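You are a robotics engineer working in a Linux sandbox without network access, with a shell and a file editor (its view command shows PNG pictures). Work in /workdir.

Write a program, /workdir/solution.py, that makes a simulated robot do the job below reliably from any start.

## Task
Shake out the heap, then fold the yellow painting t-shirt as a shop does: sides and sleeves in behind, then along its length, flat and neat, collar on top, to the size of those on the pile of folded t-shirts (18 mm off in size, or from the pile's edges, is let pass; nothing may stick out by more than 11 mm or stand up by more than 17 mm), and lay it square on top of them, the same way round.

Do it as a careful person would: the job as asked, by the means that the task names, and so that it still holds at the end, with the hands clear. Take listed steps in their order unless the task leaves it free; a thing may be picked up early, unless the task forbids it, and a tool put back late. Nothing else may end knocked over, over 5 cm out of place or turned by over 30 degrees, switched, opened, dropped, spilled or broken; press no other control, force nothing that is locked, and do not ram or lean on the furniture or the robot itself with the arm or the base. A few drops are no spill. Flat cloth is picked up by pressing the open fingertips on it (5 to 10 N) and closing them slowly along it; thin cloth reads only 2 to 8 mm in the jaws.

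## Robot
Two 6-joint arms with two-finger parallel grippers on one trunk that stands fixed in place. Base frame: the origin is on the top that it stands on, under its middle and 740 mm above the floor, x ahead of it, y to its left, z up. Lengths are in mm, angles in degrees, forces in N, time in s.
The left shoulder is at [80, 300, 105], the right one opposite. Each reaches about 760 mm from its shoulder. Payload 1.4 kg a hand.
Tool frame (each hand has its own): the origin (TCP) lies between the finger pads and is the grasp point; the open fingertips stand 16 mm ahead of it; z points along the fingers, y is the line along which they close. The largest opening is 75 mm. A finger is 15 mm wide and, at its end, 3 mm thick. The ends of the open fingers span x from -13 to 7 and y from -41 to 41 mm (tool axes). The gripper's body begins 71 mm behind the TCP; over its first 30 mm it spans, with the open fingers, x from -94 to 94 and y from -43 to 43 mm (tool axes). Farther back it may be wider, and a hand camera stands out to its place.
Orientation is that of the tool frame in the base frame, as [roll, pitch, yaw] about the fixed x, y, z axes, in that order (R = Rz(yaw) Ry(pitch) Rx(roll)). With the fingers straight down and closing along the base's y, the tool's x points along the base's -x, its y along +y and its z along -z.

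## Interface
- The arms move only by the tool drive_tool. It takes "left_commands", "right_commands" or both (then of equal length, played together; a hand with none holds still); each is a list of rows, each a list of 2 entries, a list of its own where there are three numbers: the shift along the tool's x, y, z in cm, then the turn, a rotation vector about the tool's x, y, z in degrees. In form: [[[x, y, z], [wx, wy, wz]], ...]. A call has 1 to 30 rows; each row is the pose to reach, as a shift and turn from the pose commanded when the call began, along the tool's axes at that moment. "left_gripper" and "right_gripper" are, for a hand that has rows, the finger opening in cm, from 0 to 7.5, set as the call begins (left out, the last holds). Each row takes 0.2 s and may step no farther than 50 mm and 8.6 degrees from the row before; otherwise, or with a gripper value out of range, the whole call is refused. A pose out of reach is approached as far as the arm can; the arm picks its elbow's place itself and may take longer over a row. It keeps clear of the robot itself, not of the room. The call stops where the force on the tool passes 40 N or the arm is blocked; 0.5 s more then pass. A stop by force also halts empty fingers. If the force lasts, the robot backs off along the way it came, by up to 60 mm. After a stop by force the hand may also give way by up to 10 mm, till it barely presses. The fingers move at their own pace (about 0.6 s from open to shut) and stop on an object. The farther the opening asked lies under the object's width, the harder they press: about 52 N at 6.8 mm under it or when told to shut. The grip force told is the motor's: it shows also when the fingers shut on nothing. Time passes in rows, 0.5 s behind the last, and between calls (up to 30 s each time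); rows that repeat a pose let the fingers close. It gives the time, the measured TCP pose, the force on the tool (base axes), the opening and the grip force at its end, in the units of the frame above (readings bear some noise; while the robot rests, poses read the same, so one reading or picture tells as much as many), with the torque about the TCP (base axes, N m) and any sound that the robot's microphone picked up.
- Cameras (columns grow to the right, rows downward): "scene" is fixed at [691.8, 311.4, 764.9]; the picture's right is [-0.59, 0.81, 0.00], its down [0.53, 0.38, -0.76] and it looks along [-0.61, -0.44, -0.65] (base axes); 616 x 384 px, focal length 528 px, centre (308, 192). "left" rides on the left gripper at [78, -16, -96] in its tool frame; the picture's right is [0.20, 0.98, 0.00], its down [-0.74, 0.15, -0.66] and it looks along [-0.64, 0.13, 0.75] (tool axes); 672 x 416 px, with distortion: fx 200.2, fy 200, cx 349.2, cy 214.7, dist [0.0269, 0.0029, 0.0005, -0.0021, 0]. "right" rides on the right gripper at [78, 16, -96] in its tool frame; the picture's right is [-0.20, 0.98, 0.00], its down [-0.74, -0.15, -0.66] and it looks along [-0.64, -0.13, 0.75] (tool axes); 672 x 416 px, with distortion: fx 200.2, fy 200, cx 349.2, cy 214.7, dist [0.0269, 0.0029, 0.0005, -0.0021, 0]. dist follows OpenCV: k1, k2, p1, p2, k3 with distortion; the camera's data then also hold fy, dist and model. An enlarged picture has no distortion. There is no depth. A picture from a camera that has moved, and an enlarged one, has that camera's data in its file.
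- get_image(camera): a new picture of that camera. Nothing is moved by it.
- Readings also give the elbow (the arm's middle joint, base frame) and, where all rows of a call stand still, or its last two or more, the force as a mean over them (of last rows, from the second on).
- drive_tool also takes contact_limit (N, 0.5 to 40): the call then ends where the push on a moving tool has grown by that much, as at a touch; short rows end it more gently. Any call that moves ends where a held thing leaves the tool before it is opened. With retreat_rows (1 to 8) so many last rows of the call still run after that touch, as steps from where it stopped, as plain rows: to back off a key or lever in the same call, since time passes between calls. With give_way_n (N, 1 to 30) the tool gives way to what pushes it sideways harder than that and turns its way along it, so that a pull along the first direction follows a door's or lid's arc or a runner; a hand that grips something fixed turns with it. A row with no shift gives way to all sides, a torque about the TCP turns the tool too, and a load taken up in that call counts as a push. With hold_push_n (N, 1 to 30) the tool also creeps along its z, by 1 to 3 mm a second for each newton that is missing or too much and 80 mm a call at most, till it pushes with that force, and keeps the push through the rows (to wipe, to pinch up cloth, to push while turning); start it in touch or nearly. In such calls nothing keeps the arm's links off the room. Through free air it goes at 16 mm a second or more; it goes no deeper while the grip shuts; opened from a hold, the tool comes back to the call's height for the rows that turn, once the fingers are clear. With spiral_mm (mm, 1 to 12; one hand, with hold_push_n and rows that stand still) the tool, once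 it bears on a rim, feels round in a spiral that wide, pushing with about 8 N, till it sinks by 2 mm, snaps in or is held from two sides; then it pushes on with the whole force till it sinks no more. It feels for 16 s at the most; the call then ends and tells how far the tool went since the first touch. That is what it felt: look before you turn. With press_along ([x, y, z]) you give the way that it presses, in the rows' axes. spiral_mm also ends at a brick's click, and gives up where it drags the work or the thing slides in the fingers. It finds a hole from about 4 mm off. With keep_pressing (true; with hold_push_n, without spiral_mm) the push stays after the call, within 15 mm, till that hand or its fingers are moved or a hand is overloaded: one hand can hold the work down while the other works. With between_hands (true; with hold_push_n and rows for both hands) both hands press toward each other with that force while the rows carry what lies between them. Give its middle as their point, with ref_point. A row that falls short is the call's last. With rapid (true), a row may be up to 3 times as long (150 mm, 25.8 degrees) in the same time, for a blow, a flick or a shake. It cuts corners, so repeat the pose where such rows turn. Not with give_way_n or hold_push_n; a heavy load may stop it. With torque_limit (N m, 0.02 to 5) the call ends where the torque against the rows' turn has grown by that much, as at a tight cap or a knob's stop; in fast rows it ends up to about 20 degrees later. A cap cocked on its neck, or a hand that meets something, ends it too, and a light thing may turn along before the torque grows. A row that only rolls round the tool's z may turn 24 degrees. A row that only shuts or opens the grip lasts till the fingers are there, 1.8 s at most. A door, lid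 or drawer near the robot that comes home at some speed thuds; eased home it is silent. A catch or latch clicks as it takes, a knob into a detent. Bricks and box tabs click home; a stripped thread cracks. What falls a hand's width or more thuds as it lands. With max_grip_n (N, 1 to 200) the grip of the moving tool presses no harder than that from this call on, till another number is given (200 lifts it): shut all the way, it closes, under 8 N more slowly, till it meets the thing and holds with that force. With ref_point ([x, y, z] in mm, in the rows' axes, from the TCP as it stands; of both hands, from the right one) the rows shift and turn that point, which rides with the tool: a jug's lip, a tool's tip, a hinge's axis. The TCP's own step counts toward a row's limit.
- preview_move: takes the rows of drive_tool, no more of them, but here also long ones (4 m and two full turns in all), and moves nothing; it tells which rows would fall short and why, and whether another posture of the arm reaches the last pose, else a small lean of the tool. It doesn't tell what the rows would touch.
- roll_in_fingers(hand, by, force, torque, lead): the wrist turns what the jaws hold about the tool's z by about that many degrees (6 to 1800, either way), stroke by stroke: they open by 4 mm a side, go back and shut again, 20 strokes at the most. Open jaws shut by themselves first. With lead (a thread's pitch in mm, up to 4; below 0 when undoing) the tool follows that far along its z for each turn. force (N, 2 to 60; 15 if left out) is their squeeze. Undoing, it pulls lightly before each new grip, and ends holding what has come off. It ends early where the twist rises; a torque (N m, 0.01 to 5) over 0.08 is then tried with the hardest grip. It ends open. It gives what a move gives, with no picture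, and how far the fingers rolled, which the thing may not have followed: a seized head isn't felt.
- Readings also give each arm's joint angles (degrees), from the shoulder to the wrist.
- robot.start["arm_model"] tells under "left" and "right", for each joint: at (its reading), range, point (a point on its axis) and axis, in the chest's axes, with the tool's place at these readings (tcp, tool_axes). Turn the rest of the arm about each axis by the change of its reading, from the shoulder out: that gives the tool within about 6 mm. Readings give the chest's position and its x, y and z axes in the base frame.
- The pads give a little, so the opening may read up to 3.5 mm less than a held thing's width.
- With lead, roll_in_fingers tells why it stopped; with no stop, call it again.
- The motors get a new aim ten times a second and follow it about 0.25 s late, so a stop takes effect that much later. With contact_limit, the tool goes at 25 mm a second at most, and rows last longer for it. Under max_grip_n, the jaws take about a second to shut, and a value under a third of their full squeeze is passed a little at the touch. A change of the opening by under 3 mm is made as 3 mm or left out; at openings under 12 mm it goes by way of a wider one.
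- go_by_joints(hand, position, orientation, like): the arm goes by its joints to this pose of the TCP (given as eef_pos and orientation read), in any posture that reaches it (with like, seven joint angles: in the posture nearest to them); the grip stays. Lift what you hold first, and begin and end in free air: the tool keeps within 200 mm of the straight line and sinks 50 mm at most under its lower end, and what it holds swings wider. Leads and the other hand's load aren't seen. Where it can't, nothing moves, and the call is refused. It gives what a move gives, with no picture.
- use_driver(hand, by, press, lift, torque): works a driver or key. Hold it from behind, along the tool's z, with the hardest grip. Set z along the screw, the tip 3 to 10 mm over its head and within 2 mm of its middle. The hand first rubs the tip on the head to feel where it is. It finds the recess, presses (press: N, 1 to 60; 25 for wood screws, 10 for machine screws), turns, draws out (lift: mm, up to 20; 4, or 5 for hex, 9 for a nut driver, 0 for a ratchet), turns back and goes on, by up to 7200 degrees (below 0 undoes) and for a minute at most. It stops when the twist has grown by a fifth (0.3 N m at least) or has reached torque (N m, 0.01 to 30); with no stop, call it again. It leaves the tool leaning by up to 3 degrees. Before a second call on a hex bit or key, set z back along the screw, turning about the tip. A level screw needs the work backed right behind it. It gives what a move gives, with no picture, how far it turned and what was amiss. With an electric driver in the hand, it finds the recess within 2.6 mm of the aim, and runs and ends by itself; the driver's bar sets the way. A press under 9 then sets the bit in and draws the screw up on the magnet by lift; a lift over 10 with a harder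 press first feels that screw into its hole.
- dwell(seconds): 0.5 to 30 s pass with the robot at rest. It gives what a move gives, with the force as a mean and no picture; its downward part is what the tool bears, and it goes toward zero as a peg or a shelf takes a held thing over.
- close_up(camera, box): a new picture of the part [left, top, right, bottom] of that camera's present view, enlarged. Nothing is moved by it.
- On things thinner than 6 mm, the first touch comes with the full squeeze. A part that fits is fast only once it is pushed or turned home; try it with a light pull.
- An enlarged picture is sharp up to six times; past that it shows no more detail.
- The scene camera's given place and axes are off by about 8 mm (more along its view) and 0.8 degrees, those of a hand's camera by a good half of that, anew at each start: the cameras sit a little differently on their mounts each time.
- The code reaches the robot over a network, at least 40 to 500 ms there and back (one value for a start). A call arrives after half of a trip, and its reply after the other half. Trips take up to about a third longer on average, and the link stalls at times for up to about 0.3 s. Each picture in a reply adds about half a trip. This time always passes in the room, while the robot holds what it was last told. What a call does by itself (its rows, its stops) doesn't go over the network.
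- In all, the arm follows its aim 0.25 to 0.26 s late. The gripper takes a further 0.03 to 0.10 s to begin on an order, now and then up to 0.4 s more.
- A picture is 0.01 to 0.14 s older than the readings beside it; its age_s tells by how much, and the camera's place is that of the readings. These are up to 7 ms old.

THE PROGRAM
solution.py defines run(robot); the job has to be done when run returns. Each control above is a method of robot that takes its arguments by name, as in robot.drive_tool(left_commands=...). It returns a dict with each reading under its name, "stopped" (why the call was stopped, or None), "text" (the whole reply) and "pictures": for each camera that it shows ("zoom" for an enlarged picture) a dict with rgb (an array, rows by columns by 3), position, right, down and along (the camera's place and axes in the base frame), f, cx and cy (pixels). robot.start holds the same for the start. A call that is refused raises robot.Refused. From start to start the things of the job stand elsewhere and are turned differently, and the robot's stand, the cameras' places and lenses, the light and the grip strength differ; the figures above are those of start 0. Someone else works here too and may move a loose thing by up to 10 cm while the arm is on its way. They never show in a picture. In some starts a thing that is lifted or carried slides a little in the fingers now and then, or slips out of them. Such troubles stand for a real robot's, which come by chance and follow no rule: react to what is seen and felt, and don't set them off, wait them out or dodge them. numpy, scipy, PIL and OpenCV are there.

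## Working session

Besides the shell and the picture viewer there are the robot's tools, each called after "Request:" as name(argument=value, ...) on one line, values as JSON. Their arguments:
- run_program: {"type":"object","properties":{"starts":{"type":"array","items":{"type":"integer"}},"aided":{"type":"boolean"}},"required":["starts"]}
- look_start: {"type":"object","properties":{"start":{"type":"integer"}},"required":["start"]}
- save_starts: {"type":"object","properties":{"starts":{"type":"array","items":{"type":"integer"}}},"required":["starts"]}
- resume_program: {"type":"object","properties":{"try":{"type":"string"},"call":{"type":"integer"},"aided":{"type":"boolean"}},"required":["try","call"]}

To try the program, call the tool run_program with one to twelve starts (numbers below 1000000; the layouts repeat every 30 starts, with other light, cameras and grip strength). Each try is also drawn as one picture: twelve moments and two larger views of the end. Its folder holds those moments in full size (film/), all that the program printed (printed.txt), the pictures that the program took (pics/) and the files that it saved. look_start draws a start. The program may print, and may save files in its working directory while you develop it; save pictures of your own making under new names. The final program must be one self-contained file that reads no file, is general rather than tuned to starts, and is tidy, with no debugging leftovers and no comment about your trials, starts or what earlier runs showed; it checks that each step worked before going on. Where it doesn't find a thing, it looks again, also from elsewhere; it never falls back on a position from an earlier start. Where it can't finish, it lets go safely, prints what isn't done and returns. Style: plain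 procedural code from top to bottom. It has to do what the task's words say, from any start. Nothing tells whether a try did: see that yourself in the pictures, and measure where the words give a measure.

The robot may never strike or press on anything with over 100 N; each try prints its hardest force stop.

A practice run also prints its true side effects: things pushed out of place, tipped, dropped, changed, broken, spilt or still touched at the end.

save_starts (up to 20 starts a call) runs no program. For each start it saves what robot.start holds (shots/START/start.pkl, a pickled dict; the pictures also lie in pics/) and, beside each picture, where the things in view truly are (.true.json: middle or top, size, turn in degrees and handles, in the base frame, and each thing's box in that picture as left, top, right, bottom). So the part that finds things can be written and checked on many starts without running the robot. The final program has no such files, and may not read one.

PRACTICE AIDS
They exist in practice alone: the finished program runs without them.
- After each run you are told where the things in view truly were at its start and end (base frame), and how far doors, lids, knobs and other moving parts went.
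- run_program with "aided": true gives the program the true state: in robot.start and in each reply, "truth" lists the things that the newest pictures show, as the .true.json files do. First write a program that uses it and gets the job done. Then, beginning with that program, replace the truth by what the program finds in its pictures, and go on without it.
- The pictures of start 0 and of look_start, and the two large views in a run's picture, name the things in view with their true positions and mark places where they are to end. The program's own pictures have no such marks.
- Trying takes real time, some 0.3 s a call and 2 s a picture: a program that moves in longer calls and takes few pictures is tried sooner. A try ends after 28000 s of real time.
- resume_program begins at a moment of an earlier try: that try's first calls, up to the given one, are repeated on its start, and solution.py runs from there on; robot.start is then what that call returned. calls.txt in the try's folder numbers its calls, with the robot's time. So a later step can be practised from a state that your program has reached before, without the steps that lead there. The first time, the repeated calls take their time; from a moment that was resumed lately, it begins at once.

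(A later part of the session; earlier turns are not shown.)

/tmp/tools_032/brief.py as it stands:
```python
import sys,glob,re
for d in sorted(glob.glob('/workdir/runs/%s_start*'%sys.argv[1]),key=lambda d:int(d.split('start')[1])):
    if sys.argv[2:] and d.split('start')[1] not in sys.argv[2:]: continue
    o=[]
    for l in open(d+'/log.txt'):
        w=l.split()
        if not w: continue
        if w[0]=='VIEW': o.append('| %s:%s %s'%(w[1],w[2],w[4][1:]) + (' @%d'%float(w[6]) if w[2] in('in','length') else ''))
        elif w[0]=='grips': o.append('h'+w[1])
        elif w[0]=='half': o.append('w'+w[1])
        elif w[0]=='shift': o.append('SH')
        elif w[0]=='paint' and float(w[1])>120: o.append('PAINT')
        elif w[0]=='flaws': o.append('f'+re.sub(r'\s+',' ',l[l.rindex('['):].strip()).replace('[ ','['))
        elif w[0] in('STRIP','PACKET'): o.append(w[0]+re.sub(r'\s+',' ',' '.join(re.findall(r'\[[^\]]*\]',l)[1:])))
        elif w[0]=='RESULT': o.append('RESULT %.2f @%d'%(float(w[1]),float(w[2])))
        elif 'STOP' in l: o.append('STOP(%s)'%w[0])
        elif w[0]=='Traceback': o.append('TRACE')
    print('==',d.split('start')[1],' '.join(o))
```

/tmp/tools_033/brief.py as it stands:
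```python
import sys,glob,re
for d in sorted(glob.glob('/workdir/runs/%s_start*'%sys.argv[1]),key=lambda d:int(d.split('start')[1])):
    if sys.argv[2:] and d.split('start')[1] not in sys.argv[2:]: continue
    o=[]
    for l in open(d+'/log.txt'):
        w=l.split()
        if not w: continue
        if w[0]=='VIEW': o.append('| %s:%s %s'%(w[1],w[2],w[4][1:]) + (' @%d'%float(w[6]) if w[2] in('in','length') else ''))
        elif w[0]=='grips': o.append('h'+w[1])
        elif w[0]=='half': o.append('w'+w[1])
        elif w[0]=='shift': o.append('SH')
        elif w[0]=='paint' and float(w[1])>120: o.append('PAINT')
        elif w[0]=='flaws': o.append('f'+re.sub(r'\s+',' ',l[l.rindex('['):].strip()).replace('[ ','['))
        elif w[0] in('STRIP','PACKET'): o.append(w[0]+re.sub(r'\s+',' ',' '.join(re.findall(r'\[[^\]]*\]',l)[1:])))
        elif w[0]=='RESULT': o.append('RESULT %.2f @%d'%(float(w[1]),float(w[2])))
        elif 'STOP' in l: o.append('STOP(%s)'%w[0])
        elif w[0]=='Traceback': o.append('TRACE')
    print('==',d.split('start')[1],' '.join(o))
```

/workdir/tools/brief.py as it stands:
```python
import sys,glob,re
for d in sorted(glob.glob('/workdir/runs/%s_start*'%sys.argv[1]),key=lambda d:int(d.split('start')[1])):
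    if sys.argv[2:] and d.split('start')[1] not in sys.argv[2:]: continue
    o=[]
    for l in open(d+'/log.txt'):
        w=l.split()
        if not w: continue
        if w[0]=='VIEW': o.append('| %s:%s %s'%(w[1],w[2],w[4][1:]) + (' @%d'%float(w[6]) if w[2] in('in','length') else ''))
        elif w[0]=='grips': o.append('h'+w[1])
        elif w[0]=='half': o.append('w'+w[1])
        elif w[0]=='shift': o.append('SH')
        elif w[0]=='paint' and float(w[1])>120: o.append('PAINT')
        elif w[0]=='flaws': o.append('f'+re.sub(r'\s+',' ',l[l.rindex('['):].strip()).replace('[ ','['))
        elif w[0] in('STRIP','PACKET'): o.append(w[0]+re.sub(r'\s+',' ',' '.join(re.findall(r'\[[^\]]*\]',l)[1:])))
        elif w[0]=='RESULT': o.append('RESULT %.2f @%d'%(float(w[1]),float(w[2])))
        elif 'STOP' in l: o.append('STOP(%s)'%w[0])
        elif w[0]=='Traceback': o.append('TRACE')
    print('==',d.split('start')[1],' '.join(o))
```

```bash
cd /workdir; python3 tools/brief.py 033; grep -hE "NOTE.*(leant|would meet)|Traceback" runs/033_*/log.txt | head; for s in runs/033_start*; do echo $s; grep -E "^(ONPILE|   TC|FIT|RESULT|placed|draw |PACKET|STRIP)" $s/log.txt | grep -v "t=" | cut -c1-200; done
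```

```text
     NOTE right hand out of reach, approached as far as the arm can: row 3 (row 3: the arm would meet the robot's body; short by 3.0 mm and 0.0 degrees)
runs/033_start121
STRIP [405   9] 3 [197 274] [ 10. 205.]
PACKET [366   7] 2 [210 233] [10.  2.] 0.0
placed {'left': [3.0, 2.0], 'right': [-3.0, 2.0]} far 115
ONPILE laid [[2, -9], [6, -12], [3, -12], [-19, -1]] size [207 225] off [ 5 -2] -5.6 out [4. 1.]
   TC [[-110, 92], [107, 106], [107, -88], [-87, -119]] red [322.0, 417.0, 31.0] 8.0 top 85.0
draw [-1 -1] 0 11
ONPILE drawn [[-2, -11], [5, -14], [-2, -4], [-9, 2]] size [207 230] off [ 0 -6] -2.5 out [11.  1.]
   TC [[-110, 92], [106, 103], [105, -91], [-104, -120]] red [322.0, 416.0, 31.0] 8.0 top 85.0
draw [-1  1] 1 9
ONPILE drawn [[-3, -10], [6, -15], [-3, -8], [0, -3]] size [208 225] off [-1 -3] -1.3 out [15.  2.]
   TC [[-107, 96], [105, 106], [103, -90], [-111, -103]] red [322.0, 416.0, 31.0] 8.0 top 85.0
ONPILE patted [[-2, -9], [5, -10], [-1, -6], [-1, -1]] size [212 233] off [ 0 -5] -1.3 out [11.  3.]
   TC [[-108, 98], [105, 107], [108, -89], [-110, -107]] red [321.0, 416.0, 31.0] 8.0 top 79.0
FIT edges [-2.  4. -9. -3.] size [ -2. -11.] out [11.  3.]
RESULT 0.9029035637472885 412.4
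runs/033_start122
STRIP [385   4] -2 [193 239] [ 15. 220.]
PACKET [387   0] -1 [205 238] [7. 4.] 0.0
placed {'left': [2.0, 7.0], 'right': [-2.0, 2.0]} far 115
ONPILE laid [[25, -23], [4, -12], [0, 6], [-4, 0]] size [227 227] off [  3 -12] 5.8 out [7. 6.]
   TC [[-112, 67], [130, 92], [91, -124], [-83, -97]] red [345.0, 387.0, 31.0] -3.0 top 84.0
draw [1 1] 1 15
draw [-1  1] 1 6
ONPILE drawn [[18, -14], [7, 0], [-3, -11], [-6, -10]] size [225 223] off [ 2 -1] 3.4 out [7. 9.]
   TC [[-61, 121], [121, 108], [102, -98], [-89, -78]] red [345.0, 387.0, 31.0] -3.0 top 80.0
ONPILE patted [[17, -10], [8, 0], [3, -3], [-5, -8]] size [229 231] off [3 0] 0.0 out [7. 8.]
   TC [[121, 106], [104, -101], [-90, -79], [-101, 84]] red [345.0, 387.0, 31.0] -3.0 top 79.0
FIT edges [14.  5. -3. -5.] size [ 14. -12.] out [7. 8.]
RESULT 0.9467136575651006 309.8
runs/033_start124
STRIP [379 -38] 0 [190 232] [  9. 209.]
PACKET [354 -40] 3 [194 241] [3. 4.] 624.0
placed {'left': [1.0, 2.0], 'right': [-2.0, 4.0]} far 115
ONPILE laid [[2, 1], [-1, 7], [-24, 0], [9, -17]] size [207 241] off [-6 10] 8.6 out [6. 6.]
   TC [[-92, 124], [106, 118], [81, -114], [-111, -78]] red [377.0, 358.0, 31.0] -9.0 top 79.0
draw [ 1 -1] 0 17
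ONPILE drawn [[5, 1], [-7, 6], [-8, 4], [-5, -12]] size [205 242] off [3 6] 3.2 out [5. 7.]
   TC [[107, 119], [100, -118], [-101, -88], [-91, 119]] red [377.0, 358.0, 31.0] -9.0 top 85.0
draw [-1 -1] 1 9
ONPILE drawn [[5, 0], [-7, 3], [-7, 6], [-6, -7]] size [204 245] off [4 3] 2.0 out [5. 6.]
   TC [[107, 119], [99, -122], [-101, -94], [-94, 114]] red [377.0, 358.0, 31.0] -9.0 top 83.0
ONPILE patted [[5, 3], [-2, 5], [-4, 4], [-5, -9]] size [209 245] off [3 5] 0.6 out [3. 8.]
   TC [[106, 119], [101, -121], [-102, -93], [-93, 117]] red [377.0, 358.0, 31.0] -9.0 top 78.0
FIT edges [ 3. -3.  5.  1.] size [-5.  0.] out [3. 8.]
RESULT 0.6723411998475678 474.0
runs/033_start125
STRIP [396 -14] 0 [207 267] [ 10. 209.]
PACKET [362 -15] 1 [214 228] [10.  6.] 0.0
placed {'left': [4.0, 4.0], 'right': [-2.0, 4.0]} far 115
ONPILE laid [[27, -23], [-2, -20], [3, -11], [-25, -8]] size [211 210] off [13 -4] -0.4 out [10.  8.]
   TC [[129, 89], [97, -105], [-70, -111], [-95, 94]] red [380.0, 424.0, 31.0] -1.0 top 90.0
draw [-1  1] 0 15
draw [-1 -1] 0 15
ONPILE drawn [[7, -20], [6, -22], [-4, -7], [-7, -4]] size [210 217] off [ 0 -7] -0.2 out [6. 8.]
   TC [[105, 103], [89, -99], [-92, -118], [-107, 97]] red [380.0, 424.0, 31.0] -1.0 top 90.0
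draw [1 1] 1 7
draw [-1  1] 1 9
ONPILE drawn [[7, -13], [5, -16], [-18, -8], [-13, -5]] size [205 224] off [ 0 -5] 0.5 out [11.  3.]
   TC [[104, 108], [95, -87], [-90, -110], [-106, 100]] red [380.0, 423.0, 31.0] -1.0 top 90.0
ONPILE patted [[8, -13], [5, -16], [-15, -5], [-12, 1]] size [206 230] off [ 1 -6] 0.3 out [9. 4.]
   TC [[106, 109], [93, -89], [-88, -117], [-106, 100]] red [380.0, 423.0, 31.0] -1.0 top 78.0
FIT edges [  3.   1. -14.  -0.] size [ -7. -14.] out [9. 4.]
RESULT 0.9525382132844982 388.5
runs/033_start127
STRIP [405 -27] -4 [205 261] [ 12. 208.]
PACKET [364 -26] -5 [223 229] [5. 4.] 0.0
PACKET [363 -22] -6 [218 233] [7. 6.] 0.0
placed {'left': [3.0, 1.0], 'right': [-2.0, 5.0]} far 115
ONPILE laid [[25, -9], [3, -2], [-2, -11], [-9, -16]] size [215 219] off [9 3] 3.2 out [12.  6.]
   TC [[130, 99], [97, -99], [-95, -92], [-94, 116]] red [364.0, 352.0, 31.0] -3.0 top 80.0
draw [-1  1] 0 11
ONPILE drawn [[15, -8], [12, -4], [-6, -16], [-7, -16]] size [216 217] off [2 4] -0.1 out [10.  5.]
   TC [[127, 102], [96, -98], [-99, -90], [-105, 107]] red [365.0, 349.0, 31.0] -6.0 top 81.0
ONPILE patted [[15, -8], [13, -2], [0, -14], [-5, -12]] size [220 223] off [3 3] -1.6 out [7. 6.]
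   TC [[126, 99], [100, -99], [-100, -93], [-97, 116]] red [365.0, 349.0, 31.0] -6.0 top 75.0
FIT edges [ 11.   9.  -4. -13.] size [  6. -20.] out [7. 6.]
RESULT 1.3161631942419263 355.2
ONPILE patted [[15, -7], [12, -3], [0, -14], [-6, -13]] size [220 225] off [3 3] -1.4 out [7. 7.]
   TC [[126, 99], [100, -99], [-100, -93], [-97, 116]] red [365.0, 349.0, 31.0] -6.0 top 75.0
STRIP [402   6] 6 [219 255] [  6. 216.]
PACKET [351  -1] 9 [210 244] [13.  7.] 844.0
PACKET [351   0] 10 [207 245] [6. 4.] 860.0
PACKET [352   2] 9 [207 245] [5. 4.] 796.0
runs/033_start129
STRIP [399   0] 3 [214 247] [  4. 225.]
PACKET [346   2] 2 [218 247] [4. 6.] 796.0
placed {'left': [4.0, 3.0], 'right': [-3.0, 5.0]} far 115
ONPILE laid [[13, -1], [6, 3], [0, 3], [-9, 0]] size [215 250] off [0 0] 5.1 out [13.  5.]
   TC [[-110, 116], [112, 113], [105, -101], [-99, -117]] red [368.0, 426.0, 31.0] 4.0 top 88.0
ONPILE patted [[16, 0], [8, 4], [6, 7], [-6, 4]] size [225 252] off [ 4 -1] -0.9 out [6. 5.]
   TC [[-109, 117], [112, 115], [106, -105], [-97, -118]] red [368.0, 426.0, 31.0] 4.0 top 76.0
FIT edges [14.  5.  3.  7.] size [12.  6.] out [6. 5.]
RESULT 0.9404487003628629 477.0
runs/033_start131
STRIP [394 -41] 2 [185 238] [ 10. 216.]
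PACKET [384 -47] -3 [190 227] [10.  3.] 0.0
placed {'left': [3.0, 3.0], 'right': [-1.0, 4.0]} far 115
ONPILE laid [[2, -5], [-8, 7], [-13, -15], [-5, -23]] size [196 220] off [ 0 11] 4.3 out [4. 5.]
   TC [[-84, 129], [115, 102], [83, -104], [-106, -87]] red [335.0, 338.0, 31.0] -2.0 top 90.0
draw [-1 -1] 1 15
ONPILE drawn [[2, -14], [-7, 0], [-13, -13], [-5, -8]] size [197 225] off [-1  0] 4.1 out [2. 5.]
   TC [[-84, 120], [111, 99], [83, -104], [-103, -101]] red [335.0, 338.0, 31.0] -2.0 top 91.0
ONPILE patted [[3, -11], [-6, 0], [-11, -10], [-5, -8]] size [198 226] off [0 0] 4.4 out [2. 5.]
   TC [[-90, 116], [110, 102], [82, -107], [-104, -99]] red [335.0, 338.0, 31.0] -2.0 top 81.0
FIT edges [ 0. -6. -2. -9.] size [-15. -17.] out [2. 5.]
RESULT 1.1367051549824756 443.3
runs/033_start134
STRIP [399 -33] 2 [203 245] [  3. 213.]
PACKET [355 -31] 1 [202 223] [7. 3.] 408.0
PACKET [354 -36] 2 [196 225] [10.  3.] 432.0
placed {'left': [3.0, 4.0], 'right': [-2.0, 4.0]} far 115
ONPILE laid [[8, -12], [15, -12], [-8, -2], [2, -26]] size [220 220] off [-2  0] 1.7 out [8. 8.]
   TC [[-109, 91], [113, 105], [87, -116], [-111, -96]] red [335.0, 414.0, 31.0] 3.0 top 86.0
ONPILE patted [[5, -11], [13, -12], [-7, 0], [1, -25]] size [218 227] off [-2 -1] 1.4 out [7. 5.]
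   TC [[-112, 92], [110, 105], [86, -118], [-108, -98]] red [335.0, 415.0, 31.0] 3.0 top 78.0
FIT edges [  3.  11. -12.  -6.] size [  4. -17.] out [7. 5.]
RESULT 1.13939124925149 758.3
runs/033_start138
STRIP [399 -14] 5 [204 275] [  8. 206.]
PACKET [378  -5] 4 [224 242] [8. 5.] 760.0
placed {'left': [1.0, 5.0], 'right': [-2.0, 2.0]} far 115
ONPILE laid [[10, -6], [0, 11], [0, -8], [21, -14]] size [227 241] off [0 1] 8.0 out [9. 8.]
   TC [[-96, 123], [99, 116], [87, -99], [-124, -83]] red [341.0, 411.0, 31.0] -7.0 top 91.0
draw [-1 -1] 1 13
ONPILE drawn [[7, -12], [3, 7], [0, 5], [15, -4]] size [227 246] off [ 0 -6] 6.1 out [7. 3.]
   TC [[-87, 128], [99, 108], [94, -103], [-116, -99]] red [341.0, 411.0, 31.0] -7.0 top 92.0
draw [1 1] 1 9
draw [-1 -1] 1 6
ONPILE drawn [[15, -11], [4, 7], [5, 8], [11, 3]] size [229 249] off [ 2 -4] 3.9 out [7. 4.]
   TC [[-90, 124], [97, 110], [96, -102], [-118, -92]] red [341.0, 411.0, 31.0] -7.0 top 86.0
draw [1 1] 1 10
ONPILE drawn [[23, -2], [4, 12], [10, 1], [9, 0]] size [232 249] off [5 2] 2.4 out [6. 5.]
   TC [[96, 119], [112, -86], [-119, -84], [-100, 118]] red [342.0, 411.0, 31.0] -8.0 top 83.0
ONPILE patted [[22, 2], [6, 13], [10, 4], [10, 0]] size [234 252] off [4 3] 1.5 out [7. 5.]
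   TC [[95, 127], [111, -90], [-106, -99], [-102, 118]] red [342.0, 411.0, 31.0] -8.0 top 81.0
FIT edges [19. 10. 10.  3.] size [20.  7.] out [7. 5.]
RESULT 1.343466678134007 484.2
ONPILE patted [[21, 3], [6, 14], [9, 4], [9, 0]] size [233 253] off [4 3] 1.5 out [7. 5.]
   TC [[95, 127], [111, -90], [-106, -99], [-102, 118]] red [342.0, 411.0, 31.0] -8.0 top 81.0
runs/033_start140
STRIP [396 -62] -1 [190 260] [  5. 211.]
PACKET [370 -73] -3 [190 231] [ 5. 11.] 0.0
placed {'left': [3.0, 2.0], 'right': [-3.0, 2.0]} far 115
ONPILE laid [[8, -18], [-4, -5], [-14, 0], [3, -8]] size [204 230] off [-3 -4] 6.1 out [4. 2.]
   TC [[-87, 113], [113, 96], [92, -119], [-106, -101]] red [377.0, 330.0, 31.0] -4.0 top 84.0
draw [1 1] 1 10
ONPILE drawn [[0, -15], [-9, 0], [-14, -8], [-1, -10]] size [196 233] off [-2  0] 5.4 out [7. 2.]
   TC [[-84, 117], [113, 98], [97, -108], [-103, -100]] red [378.0, 330.0, 31.0] -4.0 top 80.0
ONPILE patted [[2, -10], [0, 4], [-9, -5], [2, -11]] size [205 234] off [-3  1] 3.8 out [6. 1.]
   TC [[-82, 121], [115, 98], [102, -114], [-108, -96]] red [378.0, 330.0, 31.0] -4.0 top 74.0
FIT edges [-1.  1.  0. -7.] size [ -9. -10.] out [6. 1.]
RESULT 0.6945396072215942 293.8
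runs/033_start141
runs/033_start144
STRIP [399   0] 0 [205 260] [  6. 205.]
PACKET [363   2] 1 [212 234] [11.  5.] 980.0
placed {'left': [5.0, 2.0], 'right': [-2.0, 1.0]} far 115
ONPILE laid [[17, -12], [1, -17], [-4, -10], [-8, -9]] size [216 224] off [ 4 -1] 2.5 out [11.  1.]
   TC [[122, 106], [109, -93], [-91, -108], [-104, 91]] red [375.0, 373.0, 31.0] 0.0 top 88.0
draw [-1  1] 0 8
ONPILE drawn [[6, -8], [11, -18], [-6, -11], [-4, -10]] size [216 220] off [-2  0] -0.1 out [8. 4.]
   TC [[106, 117], [109, -86], [-97, -102], [-117, 86]] red [375.0, 373.0, 31.0] 0.0 top 84.0
ONPILE patted [[4, -5], [12, -14], [-4, -7], [-5, -6]] size [219 225] off [-1  0] -1.4 out [6. 2.]
   TC [[-118, 85], [107, 118], [109, -92], [-95, -105]] red [375.0, 373.0, 31.0] 0.0 top 78.0
FIT edges [ 3.  8. -8. -7.] size [  4. -19.] out [6. 2.]
RESULT 1.2418101465046543 386.1Traceback (most recent call last):
  File "/workdir/tools/brief.py", line 12, in <module>
    elif w[0]=='paint' and float(w[1])>120: o.append('PAINT')
                           ~~~~~^^^^^^
ValueError: could not convert string to float: 'hidden'
```

```bash
cd /workdir; sed -i "s/elif w\[0\]=='paint' and float/elif w[0]=='paint' and w[1]!='hidden' and float/" tools/brief.py; python3 tools/brief.py 033; cat tools/endv.py; ls runs/033_start121 runs/033_start121/film
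```

```text
== 121 | 2:heap .16 | 3:one .23 h0.04 w172 | 4:corners .74 h0.54 w151 | 5:in .82 @113 PAINT f[0.6 -0.6 0. 0. 4.2 1.9 0.2] h0 w263 | 6:top .69 h0.6 w170 | 7:in .90 @173 PAINT f[0.3 -0.5 0. 0. 0.3 0.6 0.2] | 8:body .69 | 9:sleeve .60 | 10:sides .52 STRIP[197 274] [ 10. 205.] | 12:length .27 @284 PACKET[210 233] [10. 2.] RESULT 0.90 @412
== 122 | 2:heap .15 | 3:one .24 h0.11 w193 | 4:corners .42 h0.0 w239 | 5:corners .59 h0.99 w173 | 6:in .85 @117 PAINT f[0.4 -0.5 0. 0. -0. 0.4 0.2] | 7:body .58 | 8:sleeve .51 | 9:sides .47 STRIP[193 239] [ 15. 220.] | 11:length .26 @209 PACKET[205 238] [7. 4.] RESULT 0.95 @309
== 124 | 3:heap .15 | 4:one .25 h0.03 w201 | 5:corners .51 h0.01 w208 | 6:corners .58 h0.11 w152 | 7:corners .60 h0.4 w136 | 8:corners .64 h0.79 w166 | 9:in .81 @186 h0.73 w142 | 10:in .71 @219 f[3. -2.5 0. 0. 1. 1.8 0.8] h0 w224 | 11:top .71 h0.6 w167 | 12:in .83 @271 f[0.5 -0.8 0. 0. -1.6 0. 0.4] | 13:body .57 | 14:sleeve .49 | 15:sides .45 STRIP[190 232] [ 9. 209.] | 17:length .26 @369 PACKET[194 241] [3. 4.] RESULT 0.67 @474
== 125 | 3:heap .17 | 4:one .23 h0.05 w194 | 5:corners .70 h0.44 w175 | 6:in .90 @97 PAINT f[0.5 -0. 1.1 0. -0.4 0.9 1.6] h0 w237 | 7:top .75 h0.6 w188 | 8:in .83 @150 PAINT f[0.3 -0.4 0. 0. 0.1 0.2 0.2] | 9:body .72 | 10:sleeve .62 | 11:sides .54 STRIP[207 267] [ 10. 209.] | 13:length .27 @249 PACKET[214 228] [10. 6.] RESULT 0.95 @388
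== 127 | 3:heap .15 | 4:one .26 h0.09 w196 | 5:corners .64 h0.96 w165 | 6:in .90 @112 PAINT f[0.3 -0.4 0. 0. 0.8 0.1 0.1] | 7:body .77 | 8:sleeve .63 | 9:sides .53 STRIP[205 261] [ 12. 208.] | 11:length .28 @231 PACKET[223 229] [5. 4.] STOP(scoop) | 12:length .28 @244 PACKET[218 233] [7. 6.] RESULT 1.32 @355 | 18:one .19 h0.07 w152 | 19:corners .66 h0.73 w127 | 20:in .79 @447 f[2.8 -1.8 0. 0. -0.6 6.5 0.9] h0 w254 | 21:top .66 h0.6 w186 | 22:in .84 @510 f[0.4 -0.4 0. 0. 0.2 0.3 0.6] | 23:body .70 | 24:sleeve .63 | 25:sides .55 STRIP[219 255] [ 6. 216.] | 27:length .28 @631 PACKET[210 244] [13. 7.] STOP(feel) STOP(scoop) STOP(back) | 28:length .28 @644 PACKET[207 245] [6. 4.] STOP(feel) STOP(scoop) STOP(back) | 29:length .28 @659 PACKET[207 245] [5. 4.] STOP(feel) STOP(scoop)
== 129 | 3:heap .16 | 4:one .28 h0.0 w238 | 5:corners .68 h0.98 w179 | 6:in .85 @120 PAINT h0 w156 | 7:side .72 h1 w158 | 8:in .83 @186 f[0.9 -0.8 0. 0. 1.6 2.1 0.4] h0 w230 | 9:top .70 h0.6 w185 | 10:in .88 @255 f[-0. 0.1 0. 0. 0.1 0.1 0.2] | 11:body .67 | 12:sleeve .60 | 13:sides .53 STRIP[214 247] [ 4. 225.] | 15:length .30 @372 PACKET[218 247] [4. 6.] RESULT 0.94 @477
== 131 | 3:heap .16 | 4:one .24 h0.07 w242 | 5:corners .48 h0.0 w263 | 6:corners .54 h0.45 w164 | 7:in .51 @123 h0.0 w256 | 8:corners .50 h0.72 w157 | 9:in .66 @182 SH | 10:in .64 @196 h0.44 w246 | 11:corners .76 h0.99 w163 | 12:in .84 @251 PAINT f[0.3 -0.2 0. 0. 0.6 0. 0. ] | 13:body .62 | 14:sleeve .52 | 15:sides .46 STRIP[185 238] [ 10. 216.] | 17:length .24 @347 PACKET[190 227] [10. 3.] RESULT 1.14 @443
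== 134 | 2:heap .14 | 3:one .32 h0.04 w169 | 4:corners .44 h0.0 w242 | 5:corners .25 h0.0 w234 | 6:corners .40 h0.0 w220 | 7:corners .57 h0.46 w206 | 8:corners .65 SH | 9:corners .67 h0.84 w134 | 10:in .66 @251 f[2.6 -2.6 1.1 0. 3.1 6.8 1.3] h0 w217 | 11:top .60 h0.6 w130 | 12:in .75 @317 f[2. -2.1 1.1 0. -0.4 1.7 0.2] h0 w189 | 13:top .69 h0.6 w171 | 14:in .82 @376 f[0.8 -0.6 1.1 0. 0.9 1. 0.3] | 15:body .60 w180 | 16:top .70 h0.6 w168 | 17:in .84 @475 f[0.7 -0.9 1.1 0. 0.4 1.9 0.1] h0 w245 | 18:top .71 h0.6 w186 | 19:in .86 @536 f[0.5 -0.4 0. 0. 0.6 0. 0. ] | 20:body .64 | 21:sleeve .56 | 22:sides .50 STRIP[203 245] [ 3. 213.] | 24:length .25 @647 PACKET[202 223] [7. 3.] STOP(scoop) | 25:length .24 @663 PACKET[196 225] [10. 3.] RESULT 1.14 @758
== 138 | 2:heap .15 | 3:one .28 h0.06 w182 | 4:corners .45 h0.0 w251 | 5:corners .65 h0.85 w170 | 6:in .91 @126 PAINT h0 w197 | 7:side .72 h1 w174 | 8:in .85 @190 f[0.5 -0.4 0. 0. 0.9 1. 0.5] h0 w233 | 9:top .75 h0.6 w173 | 10:in .94 @244 f[-0. -0.1 0. 0. -0.9 0.1 0.2] | 11:body .68 | 12:sleeve .57 | 13:sides .53 STRIP[204 275] [ 8. 206.] | 15:length .29 @346 PACKET[224 242] [8. 5.] RESULT 1.34 @484 | 23:one .33 h0.04 w195 | 24:corners .51 h0.7 w174 | 25:in .85 @573 PAINT h0 w200
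== 140 | 3:heap .14 | 4:one .33 h0.0 w226 | 5:corners .65 h0.99 w171 | 6:in .79 @99 PAINT f[0.4 -0.4 0. 0. 0.1 0. 0.3] | 7:body .63 | 8:sleeve .53 | 9:sides .48 STRIP[190 260] [ 5. 211.] | 11:length .24 @196 PACKET[190 231] [ 5. 11.] RESULT 0.69 @293
== 141 | 3:heap .17 | 4:one .25 h0.06 w167 | 5:corners .47 h0.37 w137 | 6:corners .54 h0.28 w166 | 7:in .72 @137 h0.78 w132 | 8:in .81 @172 PAINT h0 w183 | 9:side .76 h1 w137 | 10:in .71 @234 SH | 11:in .72 @250 SH | 12:in .68 @265 h0.35 w160 | 13:in .75 @298 PAINT h0 w178 | 14:side .68 h1 w164 | 15:in .82 @362 f[6. -1.1 1.1 0. -7.9 3.5 6.7] h0 w251 | 16:top .46 h0.6 w133 | 17:in .75 @420 f[2.3 0.1 1.1 0. 0.7 0.5 0.8] h0 w251 | 18:top .50 h0.6 w134 | 19:in .83 @476 f[1.6 1.4 1.1 0. 0.9 0.8 0.5] h0 w254 | 20:top .52 h0.6 w168 | 21:in .90 @531 h0.71 w169 | 22:in .81 @564 PAINT h0 w182
== 144 | 3:heap .14 | 4:one .25 h0.0 w197 | 5:corners .44 h0.68 w155 | 6:in .58 @90 PAINT h0 w174 | 7:side .63 h1 w148 | 8:in .71 @151 f[2. -1.1 0. 0. 5.1 4. 0.1] h0 w192 | 9:top .76 h0.6 w182 | 10:in .86 @202 f[0.4 -0.6 0. 0. 0.6 0.3 0.1] | 11:body .68 | 12:sleeve .60 | 13:sides .52 STRIP[205 260] [ 6. 205.] | 15:length .27 @290 PACKET[212 234] [11. 5.] RESULT 1.24 @386
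import sys,glob,cv2,numpy as np
rows=[]
for s in sys.argv[2:]:
    d=glob.glob('/workdir/runs/%s_start%s'%(sys.argv[1],s))[0]
    r=[]
    for n,crop in (('sides',(40,320,80,320)),('length',(50,260,110,320)),('laid',None),('patted',None)):
        fs=sorted(glob.glob(d+'/[0-9][0-9]_%s.png'%n))
        if not fs: r.append(np.zeros((400,440,3),np.uint8));continue
        im=cv2.imread(fs[0])
        if crop: im=im[crop[0]:crop[1],crop[2]:crop[3]]
        k=400/im.shape[0];im=cv2.resize(im,None,fx=k,fy=k,interpolation=cv2.INTER_CUBIC)
        c=np.zeros((400,440,3),np.uint8);w=min(440,im.shape[1]);o=(im.shape[1]-w)//2;c[:,:w]=im[:400,o:o+w]
        cv2.putText(c,s+' '+n,(2,14),0,.5,(0,0,255),1);r.append(c)
    rows.append(np.hstack(r))
cv2.imwrite('/workdir/view/a.png',np.vstack(rows))
runs/033_start121:
01_pile.pkl
02_heap.pkl
02_heap.png
03_one.pkl
03_one.png
04_corners.pkl
04_corners.png
05_in.pkl
05_in.png
06_top.pkl
06_top.png
07_in.pkl
07_in.png
08_body.pkl
08_body.png
09_sleeve.pkl
09_sleeve.png
10_sides.pkl
10_sides.png
10_st_sides.pkl
11_pile.pkl
12_length.pkl
12_length.png
12_st_length.pkl
13_laid.pkl
13_laid.png
14_drawn.pkl
14_drawn.png
15_drawn.pkl
15_drawn.png
16_patted.pkl
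16_patted.png
17_level.pkl
calls.txt
film
film.png
log.txt
pics
printed.txt
side17.jpg
snap1_scooped.jpg
snap1_scooped.pk
snap2_carry.jpg
snap2_carry.pk
snap3_carry.jpg
snap3_carry.pk
snap4_carry.jpg
snap4_carry.pk
snap5_carry.jpg
snap5_carry.pk
solution.py

runs/033_start121/film:
00_0s.png
01_24s.png
02_52s.png
03_72s.png
04_95s.png
05_121s.png
06_150s.png
07_187s.png
08_233s.png
09_279s.png
10_348s.png
11_413s.png
```

View /workdir/runs/033_start121/film.png

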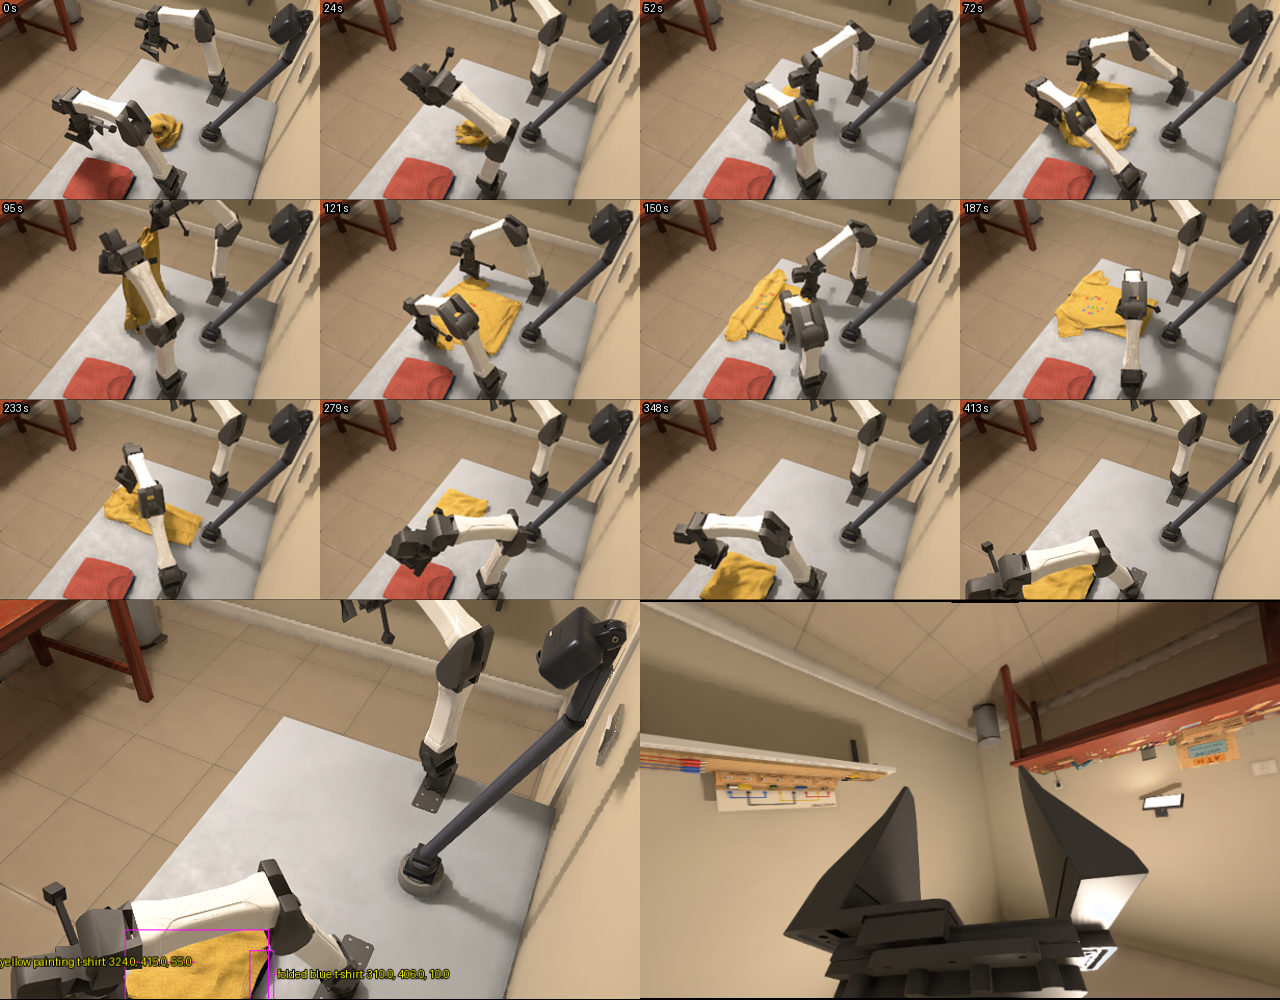

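```bash
cd /workdir; python3 tools/endv.py 033 121 122 124 125; cp view/a.png view/b.png;  python3 tools/endv.py 033 127 129 131 134; cp view/a.png view/c.png; python3 tools/endv.py 033 138 140 144
```

```text
(no output)
```

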